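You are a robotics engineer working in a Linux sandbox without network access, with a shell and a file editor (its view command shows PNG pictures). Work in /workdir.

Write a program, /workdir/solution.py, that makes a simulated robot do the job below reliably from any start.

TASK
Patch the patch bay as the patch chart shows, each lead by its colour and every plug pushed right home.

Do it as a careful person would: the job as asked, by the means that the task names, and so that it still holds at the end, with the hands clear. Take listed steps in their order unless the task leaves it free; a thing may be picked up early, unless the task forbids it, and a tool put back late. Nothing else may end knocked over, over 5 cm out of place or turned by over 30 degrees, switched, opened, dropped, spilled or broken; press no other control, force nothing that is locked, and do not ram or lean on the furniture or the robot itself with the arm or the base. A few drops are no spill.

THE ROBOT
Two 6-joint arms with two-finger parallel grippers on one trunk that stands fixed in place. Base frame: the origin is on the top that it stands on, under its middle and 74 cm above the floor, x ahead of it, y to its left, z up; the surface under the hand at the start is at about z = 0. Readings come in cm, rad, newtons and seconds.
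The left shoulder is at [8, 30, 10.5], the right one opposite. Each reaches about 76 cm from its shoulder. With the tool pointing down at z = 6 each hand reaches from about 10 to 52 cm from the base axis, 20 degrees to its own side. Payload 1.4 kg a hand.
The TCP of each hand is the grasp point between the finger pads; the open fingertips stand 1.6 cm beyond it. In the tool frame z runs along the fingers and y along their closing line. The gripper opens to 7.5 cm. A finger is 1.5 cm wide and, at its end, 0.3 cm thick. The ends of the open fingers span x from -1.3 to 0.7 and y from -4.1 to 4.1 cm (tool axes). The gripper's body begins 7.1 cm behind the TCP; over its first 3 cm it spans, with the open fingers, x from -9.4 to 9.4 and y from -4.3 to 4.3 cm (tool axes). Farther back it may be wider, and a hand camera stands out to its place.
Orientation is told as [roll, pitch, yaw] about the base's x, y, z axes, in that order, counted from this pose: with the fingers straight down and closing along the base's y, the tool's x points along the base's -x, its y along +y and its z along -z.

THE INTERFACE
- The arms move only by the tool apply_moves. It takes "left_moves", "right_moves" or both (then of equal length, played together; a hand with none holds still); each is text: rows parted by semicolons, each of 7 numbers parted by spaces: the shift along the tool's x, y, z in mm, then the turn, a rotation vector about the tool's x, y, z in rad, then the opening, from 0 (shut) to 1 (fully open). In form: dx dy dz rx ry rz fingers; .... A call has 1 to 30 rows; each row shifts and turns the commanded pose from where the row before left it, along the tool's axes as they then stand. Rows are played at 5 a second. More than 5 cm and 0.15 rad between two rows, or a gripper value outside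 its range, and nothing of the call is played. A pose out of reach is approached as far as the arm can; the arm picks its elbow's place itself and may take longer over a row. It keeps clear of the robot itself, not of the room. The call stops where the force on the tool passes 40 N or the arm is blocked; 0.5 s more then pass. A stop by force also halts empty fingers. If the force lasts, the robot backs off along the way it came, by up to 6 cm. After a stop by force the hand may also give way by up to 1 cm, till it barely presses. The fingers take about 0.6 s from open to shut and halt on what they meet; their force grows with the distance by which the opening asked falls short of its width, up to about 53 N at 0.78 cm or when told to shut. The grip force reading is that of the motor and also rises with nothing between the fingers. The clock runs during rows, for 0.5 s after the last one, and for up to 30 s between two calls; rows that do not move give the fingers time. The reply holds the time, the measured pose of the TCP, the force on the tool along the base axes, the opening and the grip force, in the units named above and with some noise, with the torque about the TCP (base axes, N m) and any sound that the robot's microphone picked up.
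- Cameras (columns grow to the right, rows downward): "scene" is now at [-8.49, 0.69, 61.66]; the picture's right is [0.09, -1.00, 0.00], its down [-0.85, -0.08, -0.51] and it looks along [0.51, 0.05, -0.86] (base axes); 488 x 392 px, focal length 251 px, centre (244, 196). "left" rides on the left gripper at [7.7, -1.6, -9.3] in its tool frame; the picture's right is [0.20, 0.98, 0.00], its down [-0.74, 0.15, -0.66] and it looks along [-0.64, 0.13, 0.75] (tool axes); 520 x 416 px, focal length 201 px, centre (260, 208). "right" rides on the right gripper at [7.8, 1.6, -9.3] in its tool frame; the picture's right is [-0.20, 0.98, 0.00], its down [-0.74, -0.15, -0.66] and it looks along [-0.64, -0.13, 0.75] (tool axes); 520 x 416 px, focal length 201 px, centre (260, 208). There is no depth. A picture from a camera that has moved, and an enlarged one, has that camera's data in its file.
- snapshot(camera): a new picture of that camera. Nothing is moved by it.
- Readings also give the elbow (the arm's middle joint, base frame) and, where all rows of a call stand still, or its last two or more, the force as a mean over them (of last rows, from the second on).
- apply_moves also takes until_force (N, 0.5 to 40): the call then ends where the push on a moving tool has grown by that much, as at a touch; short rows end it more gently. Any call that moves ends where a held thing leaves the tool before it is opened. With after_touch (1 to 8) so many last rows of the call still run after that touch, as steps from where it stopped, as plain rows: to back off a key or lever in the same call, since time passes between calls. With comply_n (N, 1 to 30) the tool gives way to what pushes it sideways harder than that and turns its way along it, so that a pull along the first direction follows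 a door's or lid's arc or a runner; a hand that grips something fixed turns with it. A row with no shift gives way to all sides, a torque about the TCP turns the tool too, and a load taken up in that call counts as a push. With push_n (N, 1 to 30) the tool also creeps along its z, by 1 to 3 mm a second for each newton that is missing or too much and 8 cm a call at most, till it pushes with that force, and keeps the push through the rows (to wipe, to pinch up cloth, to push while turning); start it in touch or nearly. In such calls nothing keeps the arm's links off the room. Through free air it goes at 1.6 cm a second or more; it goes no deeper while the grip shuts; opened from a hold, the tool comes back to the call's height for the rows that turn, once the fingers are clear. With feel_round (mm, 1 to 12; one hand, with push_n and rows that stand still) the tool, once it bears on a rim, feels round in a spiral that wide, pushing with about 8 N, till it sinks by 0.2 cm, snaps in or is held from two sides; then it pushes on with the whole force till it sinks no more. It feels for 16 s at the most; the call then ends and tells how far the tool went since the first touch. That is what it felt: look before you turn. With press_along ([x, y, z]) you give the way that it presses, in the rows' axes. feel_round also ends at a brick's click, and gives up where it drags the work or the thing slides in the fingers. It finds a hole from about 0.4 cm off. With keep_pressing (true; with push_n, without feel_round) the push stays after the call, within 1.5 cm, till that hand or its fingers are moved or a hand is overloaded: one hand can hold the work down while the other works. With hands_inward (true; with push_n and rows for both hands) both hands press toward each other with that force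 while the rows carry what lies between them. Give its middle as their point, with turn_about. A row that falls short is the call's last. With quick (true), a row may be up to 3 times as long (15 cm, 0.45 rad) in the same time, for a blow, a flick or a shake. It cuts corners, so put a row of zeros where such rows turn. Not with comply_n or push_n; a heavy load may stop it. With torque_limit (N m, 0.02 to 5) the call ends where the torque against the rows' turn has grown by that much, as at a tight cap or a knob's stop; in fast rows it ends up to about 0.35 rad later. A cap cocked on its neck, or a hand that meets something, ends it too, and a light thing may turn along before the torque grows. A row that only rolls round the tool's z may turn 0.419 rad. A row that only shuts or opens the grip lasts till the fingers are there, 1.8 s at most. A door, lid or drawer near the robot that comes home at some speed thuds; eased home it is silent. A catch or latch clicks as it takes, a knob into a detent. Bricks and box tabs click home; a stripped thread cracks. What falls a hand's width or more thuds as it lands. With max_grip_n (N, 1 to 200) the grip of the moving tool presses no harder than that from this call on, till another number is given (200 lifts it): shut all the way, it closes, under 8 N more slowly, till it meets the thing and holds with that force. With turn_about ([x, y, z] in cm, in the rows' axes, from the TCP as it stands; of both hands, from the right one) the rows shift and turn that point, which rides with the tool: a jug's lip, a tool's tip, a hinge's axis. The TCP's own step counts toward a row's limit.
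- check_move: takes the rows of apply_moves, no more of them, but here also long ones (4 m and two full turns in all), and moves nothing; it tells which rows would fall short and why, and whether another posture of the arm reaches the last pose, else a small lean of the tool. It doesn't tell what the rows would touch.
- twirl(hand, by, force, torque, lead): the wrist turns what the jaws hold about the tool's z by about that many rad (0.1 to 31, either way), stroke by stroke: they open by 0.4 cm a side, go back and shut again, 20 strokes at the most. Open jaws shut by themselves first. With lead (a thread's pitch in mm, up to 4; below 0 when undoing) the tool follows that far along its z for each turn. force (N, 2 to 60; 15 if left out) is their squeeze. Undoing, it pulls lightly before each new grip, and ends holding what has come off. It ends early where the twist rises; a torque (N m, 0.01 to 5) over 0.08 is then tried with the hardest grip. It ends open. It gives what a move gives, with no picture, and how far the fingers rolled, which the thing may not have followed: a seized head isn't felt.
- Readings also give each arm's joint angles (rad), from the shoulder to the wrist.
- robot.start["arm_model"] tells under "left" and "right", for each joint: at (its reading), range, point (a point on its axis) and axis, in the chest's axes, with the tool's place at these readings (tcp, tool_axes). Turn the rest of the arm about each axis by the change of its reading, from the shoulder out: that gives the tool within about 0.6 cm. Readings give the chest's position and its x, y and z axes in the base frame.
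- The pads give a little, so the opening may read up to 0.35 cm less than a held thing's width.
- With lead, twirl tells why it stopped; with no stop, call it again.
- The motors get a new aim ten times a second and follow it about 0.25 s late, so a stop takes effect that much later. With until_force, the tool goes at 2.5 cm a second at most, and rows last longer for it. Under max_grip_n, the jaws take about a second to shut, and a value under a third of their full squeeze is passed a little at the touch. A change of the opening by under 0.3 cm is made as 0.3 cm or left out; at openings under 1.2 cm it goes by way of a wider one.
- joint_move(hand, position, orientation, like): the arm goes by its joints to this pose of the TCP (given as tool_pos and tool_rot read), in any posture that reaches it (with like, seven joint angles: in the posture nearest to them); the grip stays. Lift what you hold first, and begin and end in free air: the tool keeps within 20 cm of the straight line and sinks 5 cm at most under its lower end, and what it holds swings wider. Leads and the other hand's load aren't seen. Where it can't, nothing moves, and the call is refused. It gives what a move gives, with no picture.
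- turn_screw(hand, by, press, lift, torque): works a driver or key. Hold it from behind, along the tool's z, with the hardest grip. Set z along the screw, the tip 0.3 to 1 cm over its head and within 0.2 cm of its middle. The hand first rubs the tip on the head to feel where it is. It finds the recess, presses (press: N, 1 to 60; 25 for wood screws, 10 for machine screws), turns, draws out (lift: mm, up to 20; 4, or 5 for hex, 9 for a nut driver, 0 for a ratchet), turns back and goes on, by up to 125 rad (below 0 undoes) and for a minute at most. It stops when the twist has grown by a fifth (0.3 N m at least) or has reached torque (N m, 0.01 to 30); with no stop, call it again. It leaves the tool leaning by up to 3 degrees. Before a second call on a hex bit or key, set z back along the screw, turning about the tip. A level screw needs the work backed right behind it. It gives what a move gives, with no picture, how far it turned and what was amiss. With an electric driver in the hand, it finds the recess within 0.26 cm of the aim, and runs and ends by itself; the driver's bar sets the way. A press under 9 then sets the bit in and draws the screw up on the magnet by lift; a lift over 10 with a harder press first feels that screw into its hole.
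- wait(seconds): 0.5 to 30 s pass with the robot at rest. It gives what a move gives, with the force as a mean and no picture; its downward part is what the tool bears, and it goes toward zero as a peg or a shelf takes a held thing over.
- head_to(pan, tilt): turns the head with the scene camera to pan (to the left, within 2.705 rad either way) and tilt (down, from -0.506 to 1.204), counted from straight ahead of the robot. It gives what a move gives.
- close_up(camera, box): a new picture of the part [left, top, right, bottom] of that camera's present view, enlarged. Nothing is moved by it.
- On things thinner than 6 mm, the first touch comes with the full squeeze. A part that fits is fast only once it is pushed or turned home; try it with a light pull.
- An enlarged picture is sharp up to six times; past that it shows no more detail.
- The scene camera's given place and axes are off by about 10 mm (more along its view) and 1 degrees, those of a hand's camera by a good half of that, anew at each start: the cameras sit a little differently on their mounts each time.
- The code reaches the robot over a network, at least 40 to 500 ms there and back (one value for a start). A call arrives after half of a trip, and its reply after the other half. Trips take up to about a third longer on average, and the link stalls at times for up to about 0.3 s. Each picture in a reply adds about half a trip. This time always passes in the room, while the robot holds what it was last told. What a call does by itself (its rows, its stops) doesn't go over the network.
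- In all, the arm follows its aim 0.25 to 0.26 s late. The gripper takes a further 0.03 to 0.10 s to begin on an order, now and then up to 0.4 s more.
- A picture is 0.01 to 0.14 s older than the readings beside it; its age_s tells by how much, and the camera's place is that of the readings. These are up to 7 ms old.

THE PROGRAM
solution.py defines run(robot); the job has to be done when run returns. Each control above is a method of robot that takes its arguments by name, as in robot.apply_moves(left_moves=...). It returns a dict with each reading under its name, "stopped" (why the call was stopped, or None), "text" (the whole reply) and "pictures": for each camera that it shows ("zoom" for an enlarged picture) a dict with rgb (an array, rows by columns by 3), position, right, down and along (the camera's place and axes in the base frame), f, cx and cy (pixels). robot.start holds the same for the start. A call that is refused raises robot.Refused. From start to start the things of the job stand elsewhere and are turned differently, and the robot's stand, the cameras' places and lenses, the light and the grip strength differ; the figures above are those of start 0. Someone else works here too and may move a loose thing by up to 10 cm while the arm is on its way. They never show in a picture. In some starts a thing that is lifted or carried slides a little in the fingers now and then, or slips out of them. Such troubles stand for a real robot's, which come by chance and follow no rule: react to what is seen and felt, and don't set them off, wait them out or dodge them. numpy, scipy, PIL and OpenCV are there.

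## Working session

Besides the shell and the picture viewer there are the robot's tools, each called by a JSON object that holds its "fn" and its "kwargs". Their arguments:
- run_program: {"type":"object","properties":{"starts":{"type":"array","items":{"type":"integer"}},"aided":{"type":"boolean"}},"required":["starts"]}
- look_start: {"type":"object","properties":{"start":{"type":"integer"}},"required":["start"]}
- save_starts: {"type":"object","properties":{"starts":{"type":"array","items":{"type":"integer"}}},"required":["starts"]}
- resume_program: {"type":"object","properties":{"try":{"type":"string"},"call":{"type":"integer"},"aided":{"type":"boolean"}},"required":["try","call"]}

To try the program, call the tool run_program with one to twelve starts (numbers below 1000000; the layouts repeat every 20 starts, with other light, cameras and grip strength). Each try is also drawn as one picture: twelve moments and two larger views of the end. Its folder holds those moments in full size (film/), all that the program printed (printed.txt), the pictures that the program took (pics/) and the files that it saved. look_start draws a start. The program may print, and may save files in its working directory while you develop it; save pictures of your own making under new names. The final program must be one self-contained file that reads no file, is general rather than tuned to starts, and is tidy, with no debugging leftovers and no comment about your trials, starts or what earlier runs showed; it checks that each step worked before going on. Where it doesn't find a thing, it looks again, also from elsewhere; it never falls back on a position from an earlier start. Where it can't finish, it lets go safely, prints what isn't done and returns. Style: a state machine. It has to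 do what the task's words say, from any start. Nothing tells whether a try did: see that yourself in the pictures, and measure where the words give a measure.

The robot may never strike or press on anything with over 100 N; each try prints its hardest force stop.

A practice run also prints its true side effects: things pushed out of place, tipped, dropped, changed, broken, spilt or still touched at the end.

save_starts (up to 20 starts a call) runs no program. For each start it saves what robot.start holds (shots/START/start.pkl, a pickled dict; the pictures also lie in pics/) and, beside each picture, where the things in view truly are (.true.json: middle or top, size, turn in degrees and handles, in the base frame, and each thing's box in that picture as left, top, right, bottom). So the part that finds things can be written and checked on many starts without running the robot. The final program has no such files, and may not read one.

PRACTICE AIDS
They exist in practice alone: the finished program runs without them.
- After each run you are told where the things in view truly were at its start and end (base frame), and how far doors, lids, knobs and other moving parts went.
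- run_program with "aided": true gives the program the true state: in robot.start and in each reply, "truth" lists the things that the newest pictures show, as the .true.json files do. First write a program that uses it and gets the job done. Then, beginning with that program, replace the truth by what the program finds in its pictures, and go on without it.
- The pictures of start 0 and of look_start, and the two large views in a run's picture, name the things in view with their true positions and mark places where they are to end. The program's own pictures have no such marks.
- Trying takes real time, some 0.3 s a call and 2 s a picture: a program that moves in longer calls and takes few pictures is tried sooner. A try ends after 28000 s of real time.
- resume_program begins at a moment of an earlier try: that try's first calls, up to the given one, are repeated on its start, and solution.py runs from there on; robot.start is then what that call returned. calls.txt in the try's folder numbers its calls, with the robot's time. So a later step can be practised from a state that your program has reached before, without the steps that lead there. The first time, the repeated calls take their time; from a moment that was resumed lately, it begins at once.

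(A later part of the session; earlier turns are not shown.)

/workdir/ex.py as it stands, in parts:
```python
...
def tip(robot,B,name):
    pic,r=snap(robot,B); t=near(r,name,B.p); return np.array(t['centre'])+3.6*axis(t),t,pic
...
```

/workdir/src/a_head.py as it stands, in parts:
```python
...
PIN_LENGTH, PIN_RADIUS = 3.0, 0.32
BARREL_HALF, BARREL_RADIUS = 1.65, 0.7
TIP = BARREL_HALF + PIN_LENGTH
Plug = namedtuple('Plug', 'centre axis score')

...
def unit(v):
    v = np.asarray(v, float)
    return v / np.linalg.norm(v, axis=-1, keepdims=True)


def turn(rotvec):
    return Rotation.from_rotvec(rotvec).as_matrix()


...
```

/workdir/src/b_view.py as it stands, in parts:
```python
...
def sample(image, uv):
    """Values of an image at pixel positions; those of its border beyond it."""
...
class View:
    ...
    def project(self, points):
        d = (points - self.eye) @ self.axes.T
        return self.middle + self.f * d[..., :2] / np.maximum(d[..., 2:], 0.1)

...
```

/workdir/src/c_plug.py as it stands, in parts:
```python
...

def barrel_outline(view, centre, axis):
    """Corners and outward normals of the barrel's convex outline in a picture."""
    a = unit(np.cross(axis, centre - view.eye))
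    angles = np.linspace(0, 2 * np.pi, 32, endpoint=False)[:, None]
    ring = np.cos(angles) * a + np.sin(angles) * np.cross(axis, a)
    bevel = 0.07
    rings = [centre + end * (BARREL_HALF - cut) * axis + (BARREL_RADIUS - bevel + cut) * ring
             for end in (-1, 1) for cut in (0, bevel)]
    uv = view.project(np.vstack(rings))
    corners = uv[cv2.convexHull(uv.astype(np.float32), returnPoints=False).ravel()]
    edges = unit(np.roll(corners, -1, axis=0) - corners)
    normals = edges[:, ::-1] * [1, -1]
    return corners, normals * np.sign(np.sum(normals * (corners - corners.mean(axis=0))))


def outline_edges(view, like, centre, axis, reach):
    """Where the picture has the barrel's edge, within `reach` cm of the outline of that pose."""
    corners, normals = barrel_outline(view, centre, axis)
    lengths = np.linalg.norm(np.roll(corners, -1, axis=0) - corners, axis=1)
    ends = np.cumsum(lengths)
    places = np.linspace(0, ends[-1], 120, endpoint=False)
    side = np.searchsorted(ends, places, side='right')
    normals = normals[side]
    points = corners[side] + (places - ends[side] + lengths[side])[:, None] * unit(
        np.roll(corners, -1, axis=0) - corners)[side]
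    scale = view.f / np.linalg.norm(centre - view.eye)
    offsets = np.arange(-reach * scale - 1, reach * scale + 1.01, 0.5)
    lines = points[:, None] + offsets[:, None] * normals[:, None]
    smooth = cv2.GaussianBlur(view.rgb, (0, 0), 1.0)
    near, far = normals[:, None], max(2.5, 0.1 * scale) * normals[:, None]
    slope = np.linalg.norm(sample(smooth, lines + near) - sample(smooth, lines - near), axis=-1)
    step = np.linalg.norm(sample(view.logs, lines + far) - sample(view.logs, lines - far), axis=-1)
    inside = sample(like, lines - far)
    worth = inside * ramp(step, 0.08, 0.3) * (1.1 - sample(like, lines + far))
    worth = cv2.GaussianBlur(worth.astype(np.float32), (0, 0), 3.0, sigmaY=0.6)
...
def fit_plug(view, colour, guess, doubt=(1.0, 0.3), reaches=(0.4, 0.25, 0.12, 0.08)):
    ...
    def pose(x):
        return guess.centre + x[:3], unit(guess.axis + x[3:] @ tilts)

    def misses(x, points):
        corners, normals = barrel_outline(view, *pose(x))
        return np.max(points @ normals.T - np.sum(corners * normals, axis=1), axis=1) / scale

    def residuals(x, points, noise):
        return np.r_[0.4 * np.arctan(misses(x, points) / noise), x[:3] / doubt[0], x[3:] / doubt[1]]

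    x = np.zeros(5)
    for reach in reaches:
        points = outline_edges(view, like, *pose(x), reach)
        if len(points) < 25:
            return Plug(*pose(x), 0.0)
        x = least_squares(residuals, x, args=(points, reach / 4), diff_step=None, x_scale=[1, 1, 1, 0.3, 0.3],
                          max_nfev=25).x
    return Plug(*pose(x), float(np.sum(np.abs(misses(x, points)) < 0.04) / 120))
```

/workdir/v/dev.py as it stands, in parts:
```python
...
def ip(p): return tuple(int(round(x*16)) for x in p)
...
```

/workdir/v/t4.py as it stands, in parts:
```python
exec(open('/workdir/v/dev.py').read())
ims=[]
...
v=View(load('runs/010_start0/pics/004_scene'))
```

```bash
cd /workdir; cat src/d_bay.py src/e_chart.py v/dev.py
```

```text
# ---------------------------------------------------------------- the bay

PRINT_HALF, PRINT_SCALE = np.array([7.5, 14.5]), 16
# Patches of the panel that are matched one by one, as (x, y, half height, half width): jacks, then labels.
JACK_PATCHES = [(x, y, 1.0, 1.0) for x, y, _ in JACKS.reshape(-1, 3)]
LABEL_PATCHES = [(x + 2.0 * np.sign(x), y, 0.875, 1.875) for x, y, _ in JACKS.reshape(-1, 3)]


def plane_points(half, scale):
    """The points of a plane that the pixels of its top view show: rows run along -x, columns along -y."""
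    x, y = (h - (np.arange(round(2 * h * scale)) + 0.5) / scale for h in half)
    return np.dstack([*np.meshgrid(x, y, indexing='ij'), np.zeros((len(x), len(y)))])


def top_view(view, image, pose, half, scale):
    """An image resampled on a plane, and where the picture covers it."""
    points = pose.p + plane_points(half, scale) @ pose.R.T
    return sample(image, view.project(points)), view.shows(points)


def blank_print():
    """A stand-in for the panel's print: a light plate with dark jacks."""
    points = plane_points(PRINT_HALF, PRINT_SCALE)
    away = np.linalg.norm(points[:, :, None] - JACKS.reshape(-1, 3), axis=-1).min(axis=-1)
    outside = np.any(np.abs(points[..., :2]) > BAY_HALF - [0, 0.9], axis=-1)
    return cv2.GaussianBlur((-0.8 * (away < 0.62) - 1.0 * (away < 0.35) - 0.8 * outside).astype(np.float32), (0, 0), 1)


def detail(image, scale):
    """The marks of a top view, without its shading, at four pixels a cm."""
    marks = np.clip(image - cv2.GaussianBlur(image, (0, 0), 0.9 * scale), -0.5, 0.15)
    marks = cv2.GaussianBlur(marks, (0, 0), 0.2 * scale) - cv2.GaussianBlur(marks, (0, 0), 0.9 * scale)
    return cv2.resize(marks, None, fx=4 / scale, fy=4 / scale, interpolation=cv2.INTER_AREA)


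def search_panel(view, print_, poses, reach):
    """Rough poses of the panel, best first: each given pose, shifted in its plane to where it fits."""
    wanted = detail(print_, PRINT_SCALE)
    found = []
    for pose in poses:
        flat, covered = top_view(view, view.grey, pose, PRINT_HALF + reach, 8)
        fit = cv2.matchTemplate(detail(flat, 8) * covered[::2, ::2], wanted, cv2.TM_CCORR)
        shift = reach - np.array(np.unravel_index(fit.argmax(), fit.shape)) / 4
        found.append((fit.max(), Pose(pose.p + pose.R[:, :2] @ shift, pose.R)))
    return [pose for _, pose in sorted(found, key=lambda item: -item[0])]


def match_patches(view, print_, patches, pose, reach):
    """Points of the panel, the pixels that show them and how well they match."""
    flat, covered = top_view(view, view.grey, pose, PRINT_HALF + reach, PRINT_SCALE)
    slack = round(reach * PRINT_SCALE)
    points, seen, worths = [], [], []
    for x, y, *half in patches:
        top, left = np.round((PRINT_HALF - [x, y] - half) * PRINT_SCALE).astype(int)
        rows, columns = np.round(2 * np.array(half) * PRINT_SCALE).astype(int)
        window = np.s_[top:top + rows + 2 * slack, left:left + columns + 2 * slack]
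        if covered[window].mean() < 0.85:
            continue
        fit = cv2.matchTemplate(flat[window], print_[top:top + rows, left:left + columns], cv2.TM_CCOEFF_NORMED)
        i, j = np.unravel_index(fit.argmax(), fit.shape)
        if fit[i, j] > 0.55 and 0 < min(i, j) and max(i, j) < 2 * slack:
            fine = [0.5 * (a - c) / (a - 2 * b + c - 1e-9) for a, b, c in (fit[i - 1:i + 2, j], fit[i, j - 1:j + 2])]
            points.append([x, y, 0])
            seen.append([*([x, y] + (slack - np.add((i, j), fine)) / PRINT_SCALE), 0])
            worths.append(fit[i, j])
    seen = pose.p + np.reshape(seen, (-1, 3)) @ pose.R.T
    return np.reshape(points, (-1, 3)), view.project(seen), np.array(worths)


def fit_panel(view, print_, patches, guess, doubt):
    """The panel's pose and the summed worth of the patches that agree with it."""
    def pose(x):
        return Pose(guess.p + x[:3], turn(x[3:]) @ guess.R)

    def misses(x):
        return view.project(pose(x).p + points @ pose(x).R.T) - pixels

    def residuals(x):
        return np.r_[(2.5 * weights * np.arctan(misses(x) / noise)).ravel(), x / np.repeat(doubt, 3)]

    x = np.zeros(6)
    for reach in (1.25, 0.75, 0.375, 0.375):
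        points, pixels, worths = match_patches(view, print_, patches, pose(x), reach)
        if len(points) < 4:
            return guess, 0.0
        weights = ramp(worths, 0.4, 0.85)[:, None]
        scale = view.f / np.linalg.norm(pose(x).p + points @ pose(x).R.T - view.eye, axis=1, keepdims=True)
        for noise in (0.5 * reach * scale, 0.16 * reach * scale):
            x = least_squares(residuals, x, x_scale=np.repeat([1, 0.05], 3), max_nfev=20).x
    agree = np.linalg.norm(misses(x) / scale, axis=1) < 0.08
    return pose(x), float(worths[agree].sum())


def locate_panel(view, print_, poses, reach, doubt, patches=JACK_PATCHES + LABEL_PATCHES):
    fits = [fit_panel(view, print_, patches, guess, doubt) for guess in search_panel(view, print_, poses, reach)[:3]]
    return max(fits, key=lambda fit: fit[1])


# ---------------------------------------------------------------- the chart, the wall, the fingers

def joined_dots(like):
    """The two thick spots of one colour that a line of that colour joins, the upper one first."""
    depth = cv2.GaussianBlur(cv2.distanceTransform((like > 0.5).astype(np.uint8), cv2.DIST_L2, 5), (0, 0), 1.2)
    spots = np.argwhere((depth == cv2.dilate(depth, np.ones((15, 15)))) & (depth > 2.5))[:, ::-1]
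    best, pair = 0, None
    for a in spots:
        for b in spots:
            size = min(depth[a[1], a[0]], depth[b[1], b[0]])
            if b[1] - a[1] > 5 * size and sample(like, np.linspace(a, b, 40)).mean() > 0.6 and size > best:
                best, pair = size, np.array([a, b], float)
    return pair, best


def row_of_dots(grey, known, radius):
    """All six dots of a row, from its coloured ones: the others are light discs at the same pitch."""
    known = known[np.argsort(known[:, 0])]
    gaps = np.diff(known[:, 0])
    slots = np.r_[0, np.cumsum(np.round(gaps / gaps.min()))].astype(int)
    step, first = np.polyfit(slots, known, 1)
    ring = radius * heading(np.arange(0, 360, 30))[:, :2]

    def lightness(slot):
        spot = first + slot * step
        return sample(grey, spot + 0.4 * ring).mean() - np.median(sample(grey, spot + 1.9 * ring))

    rows = [range(start, start + 6) for start in range(slots[-1] - 5, 1)]
    worths = [min(lightness(slot) for slot in row if slot not in slots) for row in rows]
    if not rows or max(worths) < 0.08:
        return None
    return first + np.array(rows[np.argmax(worths)])[:, None] * step


def read_chart(view):
    """For each colour its back and its front jack's column, and the dots' pixels; None if unclear."""
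    found = {colour: joined_dots(view.likeness(colour)) for colour in HUES}
    if any(pair is None for pair, _ in found.values()):
        return None
    radius = np.median([size for _, size in found.values()]) + 1
    rows = [row_of_dots(view.grey, np.array([pair[r] for pair, _ in found.values()]), radius) for r in (0, 1)]
    if any(row is None for row in rows):
        return None
    chart = {colour: tuple(int(np.linalg.norm(rows[r] - pair[r], axis=1).argmin()) for r in (0, 1))
             for colour, (pair, _) in found.items()}

    def white_line(columns):
        line = np.linspace(rows[0][columns[0]], rows[1][columns[1]], 50)[8:-8]
        aside = unit(line[-1] - line[0])[::-1] * [1, -1]
        middle = np.max([sample(view.grey, line + k * aside) for k in (-1, 0, 1)], axis=0)
        flanks = np.max([sample(view.grey, line + k * radius * aside) for k in (-1, 1)], axis=0)
        return np.median(middle - flanks)

    free = [set(range(6)) - {columns[r] for columns in chart.values()} for r in (0, 1)]
    chart['white'] = max(((back, front) for back in free[0] for front in free[1]), key=white_line)
    return (chart, np.array(rows)) if white_line(chart['white']) > 0.08 else None


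def chart_middle(view):
    """The pixel around which the chart's colours gather, beyond the bay."""
    v, u = np.indices(view.grey.shape)
    rays = view.rays(np.dstack([u, v]))
    beyond = (rays[..., 2] > -0.05) | (view.eye[0] - view.eye[2] * rays[..., 0] / np.minimum(rays[..., 2], -0.05) > 60)
    near = [cv2.GaussianBlur(view.likeness(colour) * beyond, (0, 0), 16) for colour in HUES]
    together = np.prod(near, axis=0)
    return np.array(np.unravel_index(together.argmax(), together.shape)[::-1], float)


def table_edge(view, sign):
    """How far the table reaches on one side, as y = a + b * x; far away if no edge is in view."""
    x = np.arange(16.0, 52.0)
    best, edge = 0.1, (90.0 * sign, 0.0)
    for slope in np.arange(-0.2, 0.21, 0.02):
        starts = sign * np.arange(34, 70, 0.25) - 34 * slope
        line = np.dstack(np.broadcast_arrays(x, starts[:, None] + slope * x, 0))
        inner, outer = (sample(view.grey, view.project(line + [0, sign * d, 0])) for d in (-0.7, 0.7))
        drop = np.percentile(inner - outer, 35, axis=1)
        if drop.max() > best:
            best, edge = drop.max(), (starts[drop.argmax()], slope)
    return edge


def finger_tip(view, other, expected, down):
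    """The pixel of a fingertip's end, where `other` shows the same view with the finger elsewhere."""
    scale = view.f / 13
    darker = cv2.GaussianBlur(other.grey - view.grey, (0, 0), 1.0)
    v, u = np.indices(darker.shape)
    near = np.hypot(u - expected[0], v - expected[1]) < 1.5 * scale
    level = np.percentile(darker[near], 96)
    count, labels, stats, _ = cv2.connectedComponentsWithStats((near & (darker > 0.5 * level)).astype(np.uint8))
    if level < 0.2 or count < 2:
        return None
    pixels = np.argwhere(labels == 1 + stats[1:, cv2.CC_STAT_AREA].argmax())[:, ::-1]
    depth = pixels @ down
    end = pixels[depth < depth.min() + 0.12 * scale]
    return end.mean(axis=0) - (np.mean(end @ down) - depth.min()) * down


import glob,json,sys,time,pickle,os
for f in sorted(glob.glob('/workdir/src/[a-y]_*.py')): exec(compile(open(f).read(),f,'exec'))
np.set_printoptions(precision=2,suppress=True,linewidth=200)
def load(path):
    path=path[:-4] if path.endswith('.png') else path
    d=json.load(open(path+'.json')); d['rgb']=cv2.imread(path+'.png')[:,:,::-1].copy(); return d
def bgr(v,g=1.0): return np.clip(v.rgb[:,:,::-1]*g,0,255).astype(np.uint8).copy()
def ip(p): return tuple(int(round(x*16)) for x in p)
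def draw(im,v,p,col=(255,255,0),txt=True):
    c,_=barrel_outline(v,p.centre,p.axis); cv2.polylines(im,[np.round(c*16).astype(np.int32)],True,col,1,cv2.LINE_AA,4)
    cv2.line(im,ip(v.project(p.centre+1.65*p.axis)),ip(v.project(p.centre+TIP*p.axis)),col,1,cv2.LINE_AA,4)
    if txt: cv2.putText(im,'%.2f'%p.score,tuple(int(x) for x in v.project(p.centre)+8),0,0.4,col,1)
def mont(ims,cols,out='/workdir/v/a.png',sc=1):
    H=max(i.shape[0] for i in ims); W=max(i.shape[1] for i in ims); rows=-(-len(ims)//cols); M=np.zeros((rows*H,cols*W,3),np.uint8)
    for k,i in enumerate(ims): M[k//cols*H:k//cols*H+i.shape[0],k%cols*W:k%cols*W+i.shape[1]]=i if i.ndim==3 else i[...,None]
    cv2.imwrite(out,cv2.resize(M,None,fx=sc,fy=sc,interpolation=cv2.INTER_AREA))
```

```bash
cd /workdir; cat lib1.py ex.py t.py
```

```text
import numpy as np, time, json
from scipy.spatial.transform import Rotation as Rot
np.set_printoptions(precision=2,suppress=True,linewidth=200)
UP=np.array([0,0,1.]); R0=np.diag([-1.,1,-1]); SIDE={'left':1,'right':-1}
L1,FX,FZ,L4,LT,LX=26.4,24.5,6.0,7.4,16.63,4.395; L2=np.hypot(FX,FZ)
RNG=np.array([[-2.583,3.019],[-1.536,2.059],[0.035,3.054],[-1.536,1.536],[0.035,3.107],[-2.059,2.059]])
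def rv(v): return Rot.from_rotvec(v).as_matrix()
def tool(yaw,pitch): return rv([0,0,np.radians(yaw)])@rv([0,-np.radians(pitch),0])@R0
def dirn(yaw): return np.array([np.cos(np.radians(yaw)),np.sin(np.radians(yaw)),0])
def ik(hand,p,R):
    sg=SIDE[hand]; z=R[:,2]; W=p-LT*z-LX*R[:,0]-np.array([6,30*sg,10.5])
    az=np.arctan2(W[1],W[0]); er=np.array([np.cos(az),np.sin(az),0]); et=np.array([-er[1],er[0],0])
    pit=np.arctan2(-z[2],z@er); j5=np.arcsin(np.clip(z@et,-1,1))
    r=np.hypot(W[0],W[1])-2-L4*np.cos(pit); h=W[2]+L4*np.sin(pit); D=np.hypot(r,h)
    c=(D*D+L1*L1-L2*L2)/(2*D*L1)
    if abs(c)>1: return None,-1
    a1=np.arctan2(h,r)+np.arccos(c); q2=np.pi/2-a1
    fp=np.arctan2(FZ,FX)-np.arctan2(h-L1*np.sin(a1),r-L1*np.cos(a1))
    n=-np.sin(pit)*er-np.cos(pit)*UP
    q6=np.arctan2(R[:,0]@np.cross(z,n),R[:,0]@n)
    q=np.array([-sg*az,q2,fp-q2+np.pi/2,pit-fp,np.pi/2+sg*j5,-sg*q6])
    return q,min((q-RNG[:,0]).min(),(RNG[:,1]-q).min())
def fk(hand,q):
    sg=SIDE[hand]; az=-sg*q[0]; er=np.array([np.cos(az),np.sin(az),0]); et=np.array([-er[1],er[0],0])
    ray=lambda a:np.cos(a)*er+np.sin(a)*UP
    fp=q[2]+q[1]-np.pi/2; pit=q[3]+fp; j5=sg*(q[4]-np.pi/2); q6=-sg*q[5]
    W=np.array([6,30*sg,10.5])+2*er+L1*ray(np.pi/2-q[1])+L2*ray(np.arctan2(FZ,FX)-fp)+L4*ray(-pit)
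    z=np.cos(j5)*ray(-pit)+np.sin(j5)*et; n=ray(-pit-np.pi/2)
    x=np.cos(q6)*n+np.sin(q6)*np.cross(z,n)
    return W+LT*z+LX*x,np.c_[x,np.cross(z,x),z]
_LOG=open('log.txt','w')
def log(*a): print(*a,file=_LOG,flush=True)
class Arm:
    def __init__(s,robot,hand):
        s.robot,s.hand,s.sg=robot,hand,SIDE[hand]; s.take(robot.start); s.open=1.0 if s.gap>2 else 0.
    def take(s,r):
        h=s.hand; s.r=r; s.p=np.array(r[h+'_tool_pos']); s.R=Rot.from_euler('xyz',r[h+'_tool_rot']).as_matrix()@R0
        s.gap=r[h+'_finger_gap']; s.F=np.array(r[h+'_force'])
    def rows(s,poses,step=3.0,turn=0.12):
        out=[]; p,R=s.p,s.R
        for P,Q in poses:
            w=Rot.from_matrix(R.T@Q).as_rotvec(); d=np.array(P)-p
            n=max(1,int(np.ceil(np.linalg.norm(d)/step)),int(np.ceil(np.linalg.norm(w)/turn)))
            for i in range(n):
                out.append(np.r_[R.T@d/n*10,w/n,s.open]); R=R@rv(w/n)
            p=np.array(P)
        return out
    def play(s,rows,**k):
        for i in range(0,len(rows),30):
            r=s.robot.apply_moves(**{s.hand+'_moves':';'.join(' '.join(f'{x:.4f}' for x in r) for r in rows[i:i+30])},**k)
            s.take(r)
            if r['stopped']: break
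        return r
    def go(s,p,R=None,step=3.0,turn=0.12,tag='go',**k):
        R=s.R if R is None else R
        r=s.play(s.rows([(p,R)],step,turn),**k); s.show(tag,p,R); return r
    def path(s,poses,step=3.0,turn=0.12,tag='path',**k):
        r=s.play(s.rows(poses,step,turn),**k); s.show(tag,*poses[-1]); return r
    def swing(s,p,R,lift=0,**k):
        q0,q1=ik(s.hand,s.p,s.R)[0],ik(s.hand,np.array(p,float),R)[0]
        n=int(np.ceil(max(np.abs(q1-q0).max()/0.11,np.linalg.norm(p-s.p)/2.8,1))); poses=[]
        for t in np.linspace(0,1,n+1)[1:]:
            poses.append((s.p+(p-s.p)*t+UP*lift*np.sin(np.pi*t),fk(s.hand,q0+(q1-q0)*t)[1]))
        return s.path(poses,step=4,turn=0.14,tag='swing',**k)
    def grip(s,o,**k):
        s.open=o; r=s.play([np.r_[np.zeros(6),o]]*2,**k); s.show('grip'); return r
    def show(s,t,p=None,R=None):
        r=s.r;h=s.hand
        e='' if p is None else f' err {s.p-p} {np.round(np.degrees(Rot.from_matrix(s.R@R.T).as_rotvec()),1)}'
        ex=[l for l in r['text'].split('\n') if not any(l.startswith(x) for x in ('clock','left_','right_','chest','head','left joints','right joints'))]
        log(f"{r['clock']:.1f} {h} {t} p {s.p}{e} F {s.F} T {r[h+'_torque']} gap {s.gap} {r[h+'_grip_force']} {(r['stopped'] or '')[:70]} {[e[:200] for e in ex if not e.startswith('stop')] or ''}")
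def zoom(robot,cam,pic,P,half):
    d=np.array(P)-pic['position']; z=d@pic['along']
    u=pic['cx']+pic['f']*(d@pic['right'])/z; v=pic['cy']+pic['f']*(d@pic['down'])/z
    h=half*pic['f']/z; H,W=pic['rgb'].shape[:2]
    return robot.close_up(camera=cam,box=[int(max(0,u-h*W/H)),int(max(0,v-h)),int(min(W,u+h*W/H)),int(min(H,v+h))])
def get(r,name): return [t for t in r.get('truth',[]) if name in t['name']]
def snap(robot,A):
    r=robot.snapshot(camera=A.hand); return r['pictures'][A.hand],r
def near(r,name,p): return min(get(r,name),key=lambda t:np.linalg.norm(np.array(t['centre'])-p))
def hole(row,col):
    a=np.radians(-1.2); ex=np.array([np.cos(a),np.sin(a),0]); ey=np.array([-ex[1],ex[0],0])
    return np.array([34.7,0.1,5.8])+ex*(2.5 if row==0 else -2.5)+ey*(10-4*col)
def axis(t):
    """tip direction from truth"""
    return np.sin(np.radians(t['tilt']))*dirn(t['yaw']-90)-np.cos(np.radians(t['tilt']))*UP
def park(A): A.swing(np.array([26,26*A.sg,22.]),tool(-15*A.sg,50))
def pinpick(robot,A,c,d,name):
    yaw=np.degrees(np.arctan2(d[1],d[0])); A.open=0.4
    R=tool(yaw+180,0); g=np.array(c)+2.7*d; g[2]=1.6
    A.swing(g+[0,0,8],R); pic,r=snap(robot,A); zoom(robot,A.hand,pic,c,6)
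    A.go(g+[0,0,3],R); A.go(g+[0,0,1],R,step=1)
    pic,r=snap(robot,A); zoom(robot,A.hand,pic,c,5)
    A.go(g+[0,0,-1],R,step=0.3,until_force=6); A.grip(0)
    A.go(A.p+[0,0,7],R,step=2)
def handover(robot,A,B,M,name,bA=75,hB=60,phi=30):
    sc=robot.start['pictures']['scene']; sg=B.sg
    RA=tool(90*sg,bA); A.swing(np.array(M,float),RA); A.go(M,RA)
    r=zoom(robot,'scene',sc,A.p,12); t=near(r,name,A.p); c=np.array(t['centre']); log(t,'plug in A',A.R.T@(c-A.p),axis(t),A.R[:,0])
    pic,r=snap(robot,A); zoom(robot,A.hand,pic,c,5)
    p=A.R[:,0]; h=dirn(-hB*sg); h=h-p*(h@p); h/=np.linalg.norm(h); th=np.radians(phi)
    z=np.cos(th)*p+np.sin(th)*h; x=np.sin(th)*p-np.cos(th)*h; RB=np.c_[x,np.cross(z,x),z]
    gB=c-1.7*p; B.open=0.45
    B.swing(gB-5*h-1*p,RB); B.go(gB-5*h-1*p,RB)
    pic,r=snap(robot,B); zoom(robot,B.hand,pic,c,5)
    B.go(gB-2*h,RB,step=1); B.go(gB,RB,step=0.7); B.go(gB,RB,step=0.7)
    pic,r=snap(robot,B); zoom(robot,B.hand,pic,c,5)
    pic,r=snap(robot,A); zoom(robot,A.hand,pic,c,5)
    zoom(robot,'scene',sc,A.p+[3,0,0],12)
    B.grip(0); A.grip(0.35)
    A.go(A.p-7*A.R[:,2]+1*A.R[:,0]); park(A)
    pic,r=snap(robot,B); zoom(robot,B.hand,pic,c,5)
    t=near(r,name,B.p); log(t,'plug in B',B.R.T@(np.array(t['centre'])-B.p),B.R.T@axis(t))
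def tip(robot,B,name):
    pic,r=snap(robot,B); t=near(r,name,B.p); return np.array(t['centre'])+3.6*axis(t),t,pic
KP=np.array([80,80,80,10,10,10.])
def loaded(hand,p,R,F):
    """pose to command so that the tool stands at p,R while it pushes with F"""
    q=ik(hand,p,R)[0]; J=np.array([(fk(hand,q+1e-5*e)[0]-fk(hand,q)[0])/1e-3 for e in np.eye(6)])
    return fk(hand,q+J@F/KP)
def shift(B,a,b,n=3,**k):
    p,R=B.p,B.R; B.p,B.R=a; rows=B.rows([b],step=max(np.linalg.norm(b[0]-a[0])/n,.01)); B.p,B.R=p,R
    return B.play(rows,**k)
def chain(B,cmd,poses,**k):
    p,R=B.p,B.R; B.p,B.R=cmd; rows=B.rows(poses,step=4.5,turn=.14); B.p,B.R=p,R
    r=B.play(rows,**k); return r,((B.p,B.R) if r['stopped'] else poses[-1])
def run(robot):
    A=Arm(robot,'left'); c=np.array([35.0,24.9,0.7]); R=tool(-80,-10)
    A.swing(c+[0,0,9],R); A.go(c+[0,0,4],R); A.go(c+[0,0,3],R)
    pic,r=snap(robot,A); zoom(robot,'left',pic,c,3.3); zoom(robot,'left',pic,c+[-2,0,0],2);  zoom(robot,'left',pic,c+[2,0,0],2)
```

{"fn": "run_program", "kwargs": {"starts": [0], "aided": true}}

```text
start 0: the program ran to its end; ended at 7 s after 7 calls; force stops 0; side effects: none; picture: runs/026_start0/film.png
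truly, at the start (base frame, cm): red lead middle [45.4, 23.0, 0.3]; red plug middle [35.0, 24.9, 0.7], turned -80.0 degrees; red plug middle [35.7, 20.6, 0.7], turned -80.0 degrees; blue lead middle [33.9, 16.0, 0.3]; blue plug middle [24.6, 23.0, 0.7], turned -116.0 degrees; blue plug middle [22.7, 19.1, 0.7], turned -116.0 degrees; yellow lead middle [27.5, -20.2, 0.3]; yellow plug middle [16.5, -16.4, 0.7], turned -98.0 degrees; yellow plug middle [15.9, -20.7, 0.7], turned -98.0 degrees; green lead middle [40.2, -30.8, 0.3]; green plug middle [29.1, -27.3, 0.7], turned -97.0 degrees; green plug middle [28.6, -31.6, 0.7], turned -97.0 degrees; white lead middle [43.0, 34.5, 0.3]; white plug middle [33.2, 40.7, 0.7], turned -111.0 degrees; white plug middle [31.6, 36.6, 0.7], turned -111.0 degrees; tailpiece middle [43.1, -39.0, 0.7], turned -90.0 degrees
truly, at the end (base frame, cm): red lead middle [45.4, 23.0, 0.3]; red plug middle [35.0, 24.9, 0.7], turned -80.0 degrees; red plug middle [35.7, 20.6, 0.7], turned -80.0 degrees; blue lead middle [33.9, 16.0, 0.3]; blue plug middle [24.6, 23.0, 0.7], turned -116.0 degrees; blue plug middle [22.7, 19.1, 0.7], turned -116.0 degrees; yellow lead middle [27.5, -20.2, 0.3]; yellow plug middle [16.5, -16.4, 0.7], turned -98.0 degrees; yellow plug middle [15.9, -20.7, 0.7], turned -98.0 degrees; green lead middle [40.2, -30.8, 0.3]; green plug middle [29.1, -27.3, 0.7], turned -97.0 degrees; green plug middle [28.6, -31.6, 0.7], turned -97.0 degrees; white lead middle [43.0, 34.5, 0.3]; white plug middle [33.2, 40.7, 0.7], turned -111.0 degrees; white plug middle [31.6, 36.6, 0.7], turned -111.0 degrees; tailpiece middle [43.1, -39.0, 0.7], turned -90.0 degrees
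```

```bash
cd /workdir; ls runs/026_start0/pics; rm -f v/a.png; python mt.py v/a.png 2 1 runs/026_start0/pics/*.png; cat mt.py; ls runs/016_start0/pics runs/017_start0/pics runs/023_start0/pics | grep png
```

```text
000_left.json
000_left.png
000_right.json
000_right.png
000_scene.json
000_scene.png
005_left.json
005_left.png
006_zoom.json
006_zoom.png
007_zoom.json
007_zoom.png
008_zoom.json
008_zoom.png
#!/usr/bin/env python3
"""mt.py out cols scale files... : montage"""
import sys, cv2, numpy as np, os
out, cols, sc = sys.argv[1], int(sys.argv[2]), float(sys.argv[3])
ims=[]
for f in sys.argv[4:]:
    im=cv2.imread(f)
    im=cv2.resize(im,None,fx=sc,fy=sc,interpolation=cv2.INTER_AREA if sc<1 else cv2.INTER_CUBIC)
    cv2.putText(im,os.path.basename(f)[:-4],(3,14),0,0.45,(0,255,255),1)
    ims.append(im)
H=max(i.shape[0] for i in ims); W=max(i.shape[1] for i in ims)
rows=(len(ims)+cols-1)//cols
M=np.zeros((rows*H,cols*W,3),np.uint8)
for k,i in enumerate(ims):
    M[(k//cols)*H:(k//cols)*H+i.shape[0],(k%cols)*W:(k%cols)*W+i.shape[1]]=i
cv2.imwrite(out,M)
000_left.png
000_right.png
000_scene.png
004_right.png
005_zoom.png
008_right.png
009_zoom.png
017_zoom.png
018_right.png
019_zoom.png
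023_left.png
024_zoom.png
028_left.png
029_zoom.png
030_right.png
031_zoom.png
032_zoom.png
039_left.png
040_zoom.png
043_left.png
045_left.png
048_left.png
050_left.png
051_zoom.png
053_left.png
054_zoom.png
056_left.png
059_left.png
061_left.png
063_left.png
064_zoom.png
066_left.png
067_zoom.png
070_left.png
072_left.png
074_left.png
076_left.png
077_zoom.png
080_left.png
081_zoom.png
083_left.png
085_left.png
087_left.png
089_left.png
091_zoom.png
093_left.png
094_zoom.png
096_left.png
098_left.png
101_left.png
103_left.png
104_zoom.png
106_left.png
107_zoom.png
110_left.png
112_left.png
114_left.png
116_left.png
117_zoom.png
120_left.png
121_zoom.png
123_left.png
125_left.png
127_left.png
129_left.png
130_zoom.png
133_left.png
134_zoom.png
136_left.png
138_left.png
140_left.png
142_left.png
143_zoom.png
146_left.png
147_zoom.png
149_left.png
151_left.png
153_left.png
155_left.png
156_zoom.png
159_left.png
160_zoom.png
160_scene.png
162_left.png
163_zoom.png
166_left.png
167_zoom.png
169_left.png
170_zoom.png
173_left.png
174_zoom.png
176_left.png
177_zoom.png
180_left.png
181_zoom.png
185_zoom.png
188_right.png
189_zoom.png
192_right.png
193_zoom.png
200_zoom.png
201_right.png
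202_zoom.png
206_left.png
207_zoom.png
211_left.png
212_zoom.png
213_right.png
214_zoom.png
215_zoom.png
221_left.png
222_zoom.png
225_left.png
228_left.png
230_left.png
232_left.png
233_zoom.png
235_left.png
237_left.png
238_zoom.png
243_zoom.png
244_left.png
245_right.png
044_left.png
046_left.png
049_left.png
051_left.png
052_left.png
054_left.png
056_left.png
059_left.png
061_left.png
063_left.png
066_left.png
068_left.png
071_left.png
073_left.png
077_left.png
079_left.png
081_left.png
083_left.png
084_left.png
087_left.png
089_left.png
091_left.png
093_left.png
095_left.png
098_left.png
100_left.png
102_left.png
104_left.png
108_left.png
110_left.png
112_left.png
114_left.png
116_left.png
119_left.png
122_left.png
124_left.png
126_left.png
129_left.png
131_left.png
135_left.png
137_left.png
140_left.png
142_left.png
145_left.png
147_left.png
149_left.png
152_left.png
155_left.png
157_left.png
159_left.png
161_left.png
162_left.png
165_left.png
167_left.png
169_left.png
171_left.png
174_left.png
176_left.png
178_left.png
181_left.png
183_left.png
185_left.png
187_left.png
190_left.png
192_left.png
194_left.png
197_left.png
200_left.png
202_left.png
204_left.png
205_left.png
207_left.png
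209_left.png
211_left.png
213_left.png
216_left.png
218_left.png
220_left.png
222_left.png
224_left.png
226_left.png
228_left.png
230_left.png
233_left.png
235_left.png
237_left.png
239_left.png
242_left.png
244_left.png
246_left.png
249_left.png
251_left.png
254_left.png
256_left.png
257_left.png
259_left.png
261_left.png
263_left.png
265_left.png
267_left.png
269_left.png
271_left.png
274_left.png
276_left.png
278_left.png
280_left.png
282_left.png
284_left.png
286_left.png
288_left.png
290_left.png
292_left.png
294_left.png
297_left.png
300_left.png
302_left.png
304_left.png
306_left.png
309_left.png
311_left.png
313_left.png
316_left.png
318_left.png
320_left.png
322_left.png
323_left.png
326_left.png
328_left.png
330_left.png
332_left.png
334_left.png
336_left.png
338_left.png
340_left.png
342_left.png
344_left.png
346_left.png
348_left.png
351_left.png
353_left.png
355_left.png
357_left.png
359_left.png
361_left.png
364_left.png
366_left.png
369_left.png
371_left.png
373_left.png
375_left.png
377_left.png
379_left.png
382_left.png
384_left.png
```

View /workdir/v/a.png

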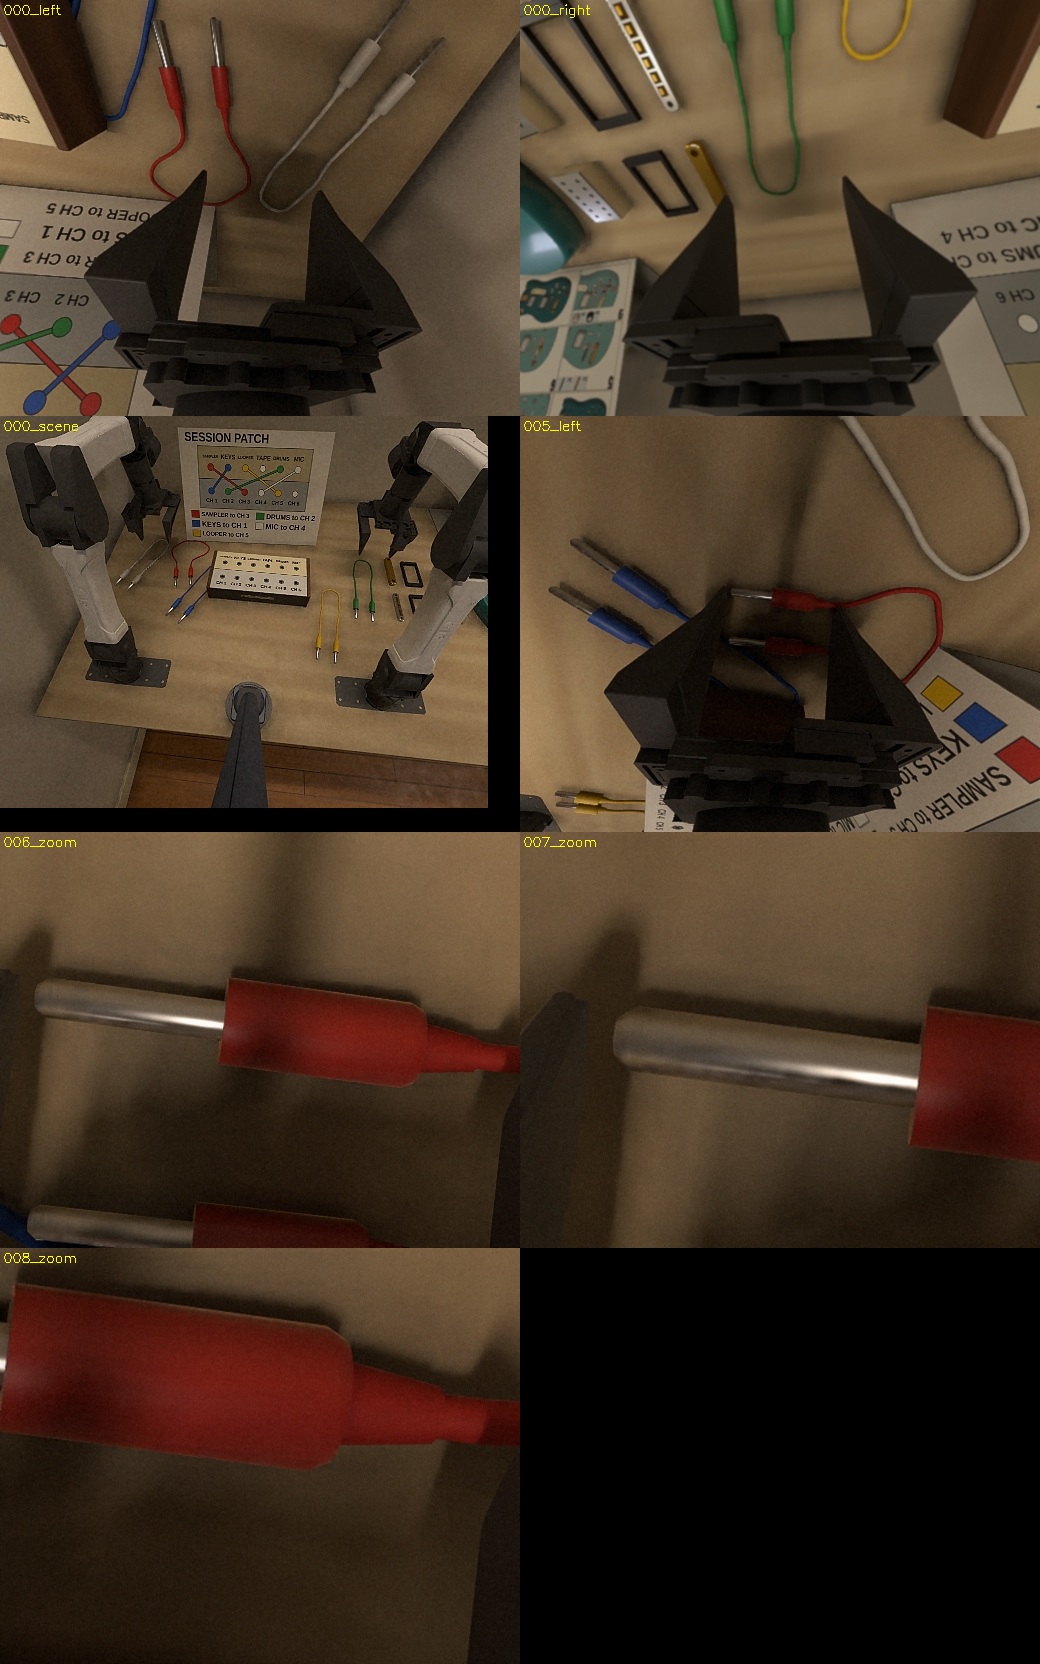

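View /workdir/start0/pics/000_scene.png

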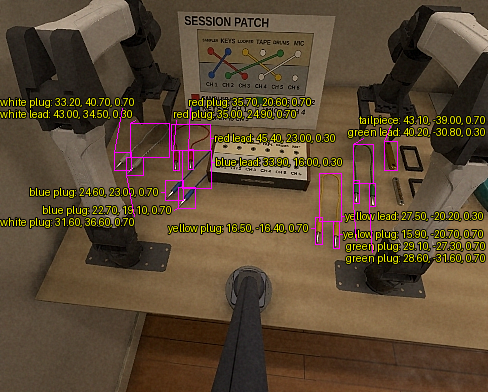

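```bash
cd /workdir; rm -f v/a.png; P=runs/016_start0/pics; python mt.py v/a.png 3 0.8 $P/008_right.png $P/018_right.png $P/023_left.png $P/028_left.png $P/029_zoom.png $P/030_right.png $P/039_left.png $P/040_zoom.png $P/045_left.png $P/050_left.png $P/051_zoom.png $P/032_zoom.png
```

```text
(no output)
```

View /workdir/v/a.png

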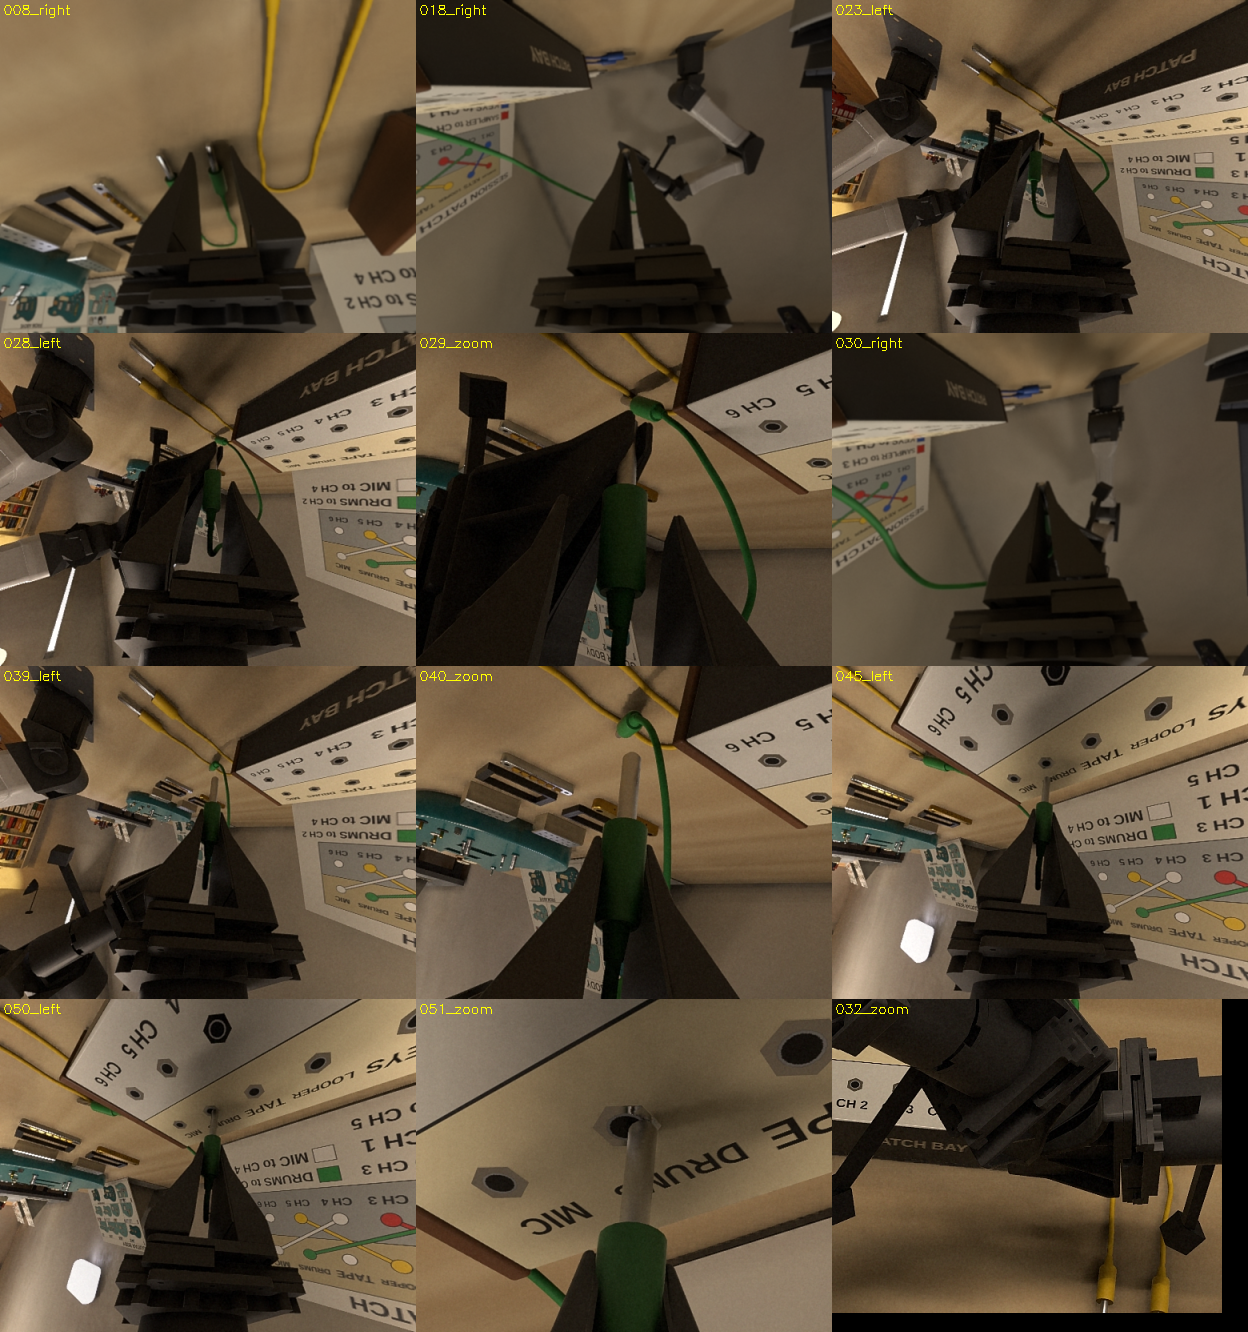

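```bash
cd /workdir; cat v/t3.py | head -40; cat runs/016_start0/pics/051_zoom.json; echo; cat runs/016_start0/pics/050_left.json; python - <<'E'
import re
s=open('/workdir/src/a_head.py').read()
s=s.replace("BARREL_HALF, BARREL_RADIUS = 1.65, 0.7","BARREL_HALF, BARREL_RADIUS = 1.6, 0.7")
s=s.replace("Plug = namedtuple","""# Their profiles, as (place along the axis, radius).
BARREL = [(-BARREL_HALF, 0.54), (0.18 - BARREL_HALF, BARREL_RADIUS), (BARREL_HALF - 0.02, BARREL_RADIUS)]
PIN = [(BARREL_HALF, PIN_RADIUS), (TIP - 0.14, PIN_RADIUS), (TIP, 0.2)]
Plug = namedtuple""")
open('/workdir/src/a_head.py','w').write(s)
s=open('/workdir/src/c_plug.py').read()
i=s.index("def barrel_outline"); j=s.index("    scale = view.f / np.linalg.norm(centre - view.eye)\n    offsets")
s=s[:i]+'''def outline(view, profile, centre, axis):
    """Corners and outward normals of a round part's convex outline in a picture."""
    a = unit(np.cross(axis, centre - view.eye))
    angles = np.linspace(0, 2 * np.pi, 32, endpoint=False)[:, None]
    ring = np.cos(angles) * a + np.sin(angles) * np.cross(axis, a)
    uv = view.project(np.vstack([centre + along * axis + radius * ring for along, radius in profile]))
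    corners = uv[cv2.convexHull(uv.astype(np.float32), returnPoints=False).ravel()]
    edges = unit(np.roll(corners, -1, axis=0) - corners)
    normals = edges[:, ::-1] * [1, -1]
    return corners, normals * np.sign(np.sum(normals * (corners - corners.mean(axis=0))))


def outline_points(view, profile, centre, axis, count):
    """Evenly spaced points of that outline, with their normals."""
    corners, normals = outline(view, profile, centre, axis)
    sides = np.roll(corners, -1, axis=0) - corners
    lengths = np.linalg.norm(sides, axis=1)
    ends = np.cumsum(lengths)
    places = np.linspace(0, ends[-1], count, endpoint=False)
    side = np.searchsorted(ends, places, side='right')
    return corners[side] + (places - ends[side] + lengths[side])[:, None] * unit(sides)[side], normals[side]


def barrel_edges(view, like, centre, axis, reach):
    """Where the picture has the barrel's edge, within `reach` cm of the outline of that pose."""
    points, normals = outline_points(view, BARREL, centre, axis, 120)
    if axis @ unit(view.eye - centre) > 0.25:
        # The shaded front face is in view: its rim isn't told from the table.
        ahead = unit(view.project(centre + axis) - view.project(centre))
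        points, normals = points[normals @ ahead < 0.3], normals[normals @ ahead < 0.3]
'''+s[j:]
s=s.replace("corners, normals = barrel_outline(view, *pose(x))","corners, normals = outline(view, BARREL, *pose(x))").replace("points = outline_edges(","points = barrel_edges(")
s=s.rstrip()+'''


def aim_at_tip(view, plug, spread):
    """The plug with its axis through the pin's tip, and how clearly the picture shows that tip.

    The barrel's outline hardly tells how the plug leans toward the camera; the pin's length does.
    """
    smooth = cv2.GaussianBlur(view.grey, (0, 0), 1.0)
    scale = view.f / np.linalg.norm(plug.centre + TIP * plug.axis - view.eye)
    aside = unit(np.cross(plug.axis, plug.centre - view.eye))
    ahead = unit(view.project(plug.centre + plug.axis) - view.project(plug.centre))
    swings = np.arange(-0.04, 0.041, 0.004)
    shifts = scale * TIP * swings[:, None, None] * unit(view.project(plug.centre + aside) - view.project(plug.centre))

    def edges(points, normals):
        reach = max(1.5, 0.03 * scale) * normals
        step = sample(smooth, points + shifts + reach) - sample(smooth, points + shifts - reach)
        return np.maximum(np.tanh(step / 0.12), 0.6 * np.tanh(-step / 0.25)).mean(axis=1)

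    leans = np.arange(-2.5 * spread, 2.5 * spread, 0.006)
    worths = []
    for lean in leans:
        axis = turn(lean * aside) @ plug.axis
        points, normals = outline_points(view, PIN, plug.centre, axis, 150)
        short = ((points @ ahead).max() - points @ ahead) / scale
        end, side = normals @ ahead > 0.35, (np.abs(normals @ ahead) < 0.35) & (short < 0.8)
        worths.append(0.6 * edges(points[end], normals[end]) + 0.4 * edges(points[side], normals[side])
                      - 0.3 * edges(points[side] + 0.8 * scale * ahead, normals[side]))
    merits = np.array(worths) - 0.03 * (leans[:, None] / spread) ** 2
    i, j = np.unravel_index(merits.argmax(), merits.shape)
    return Plug(plug.centre, unit(turn(leans[i] * aside) @ plug.axis + swings[j] * aside), float(worths[i][j]))
'''
open('/workdir/src/c_plug.py','w').write(s)
s=open('/workdir/v/dev.py').read()
s=s.replace("c,_=barrel_outline(v,p.centre,p.axis); cv2.polylines(im,[np.round(c*16).astype(np.int32)],True,col,1,cv2.LINE_AA,4)\n    cv2.line(im,ip(v.project(p.centre+1.65*p.axis)),ip(v.project(p.centre+TIP*p.axis)),col,1,cv2.LINE_AA,4)",
"for pr in (BARREL,PIN):\n        c,_=outline(v,pr,p.centre,p.axis); cv2.polylines(im,[np.round(c*16).astype(np.int32)],True,col,1,cv2.LINE_AA,4)")
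open('/workdir/v/dev.py','w').write(s)
E
cat v/t4.py | head -40
```

```text
exec(open('/workdir/v/dev.py').read())
for s in []:
    T=json.load(open(f'shots/{s}/pics/000_scene.true.json'))['things']
    print(s,[(t['name'][6:],t['centre'],t.get('yaw'),t.get('tilt'),t.get('foot_top_z'),t.get('size')) for t in T if 'patch' in t['name']])
ims=[]
for s in range(10):
    d=f'runs/010_start{s}/pics/'; F=sorted(glob.glob(d+'0*_zoom.png')); sc=load(sorted(glob.glob(d+'*_scene.png'))[-1]); tone=white_balance(sc)
    T=json.load(open(f'runs/010_start{s}/truth.json')); T=T if isinstance(T,list) else T['things']
    v=View(sc,tone); t=time.time()
    g=search_panel(v,blank_print(),[Pose(np.array([32,0,PANEL_Z]),about_z(a)) for a in range(-45,46,3)],16)[0]
    z=View(load(F[2]),tone); P,w=locate_panel(z,blank_print(),[Pose(g.p,about_z(a)@g.R) for a in(-3,0,3)],2,(2,0.03),JACK_PATCHES)
    tb=([t for t in T if t['name']=='patch bay']+[dict(centre=[0,0,0.],yaw=-90)])[0]; c=np.array(tb['centre']); c[2]=PANEL_Z
    Q=turn_onto(P.R[:,2],UP); p1=z.eye+Q@(P.p-z.eye); p1[2]=PANEL_Z
    p2=z.on_plane(z.project(P.p),UP*PANEL_Z)
    print(s,'%.1f'%w,'raw',P.p-c,'level',p1-c,'ray',p2-c,'yaw %.1f'%(bearing(P.R[:,0])-tb['yaw']-90),'tilt',np.degrees(rotvec(Q)),'%.1fs'%(time.time()-t),z.f)
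    pr=top_view(z,z.grey,P,PRINT_HALF,PRINT_SCALE)[0]; im=np.clip(np.exp(pr)*130,0,255).astype(np.uint8)
    for x,y,a,b in JACK_PATCHES+LABEL_PATCHES: cv2.rectangle(im,(int((14.5-y-b)*16),int((7.5-x-a)*16)),(int((14.5-y+b)*16),int((7.5-x+a)*16)),255,1)
    ims.append(im)
    if s==0: np.save('v/print0.npy',pr)
mont(ims[:4],2)
{"position": [27.85, 1.12, 15.57], "right": [0.5685, 0.8171, -0.0957], "down": [0.333, -0.1223, 0.9349], "along": [0.7522, -0.5635, -0.3416], "f": 818.3, "cx": 247.8, "cy": 435.5, "age_s": 0.046}
{"position": [27.84, 1.12, 15.57], "right": [0.5685, 0.8171, -0.0956], "down": [0.3331, -0.1223, 0.9349], "along": [0.7522, -0.5634, -0.3417], "f": 201.4, "cx": 260.0, "cy": 208.0, "age_s": 0.023}exec(open('/workdir/v/dev.py').read())
ims=[]
for s in range(10):
    d=f'runs/010_start{s}/pics/'; F=sorted(glob.glob(d+'0*_zoom.png')); sc=load(sorted(glob.glob(d+'*_scene.png'))[-1]); tone=white_balance(sc)
    v=View(sc,tone); t=time.time(); r=read_chart(View(load(F[3]),tone)); m=chart_middle(v); e=[table_edge(v,g) for g in(1,-1)]
    print(s,r and r[0],m,np.array(e).ravel(),'%.1f'%(time.time()-t))
    im=bgr(v,1.4); cv2.circle(im,tuple(m.astype(int)),5,(255,255,0),2)
    for a,b in e: cv2.line(im,ip(v.project(np.array([10,a+10*b,0]))),ip(v.project(np.array([55,a+55*b,0]))),(255,255,0),1,cv2.LINE_AA,4)
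    ims.append(im[:300])
    if r:
        z=View(load(F[3]),tone)
        def f(x): 
            P=np.array([[[x[0],x[1],x[2]]+(2.5-c)*4.0*heading(90+x[3])+(1-rr)*x[5]*(np.cos(x[4])*UP+np.sin(x[4])*heading(x[3])) for c in range(6)] for rr in(0,1)]); return (z.project(P)-r[1]).ravel()
        o=least_squares(f,[55,0,15,0,0.3,6]); print('   ',o.x,np.abs(o.fun).max())
mont(ims[:8],4)
v=View(load('runs/010_start0/pics/004_scene'))
```

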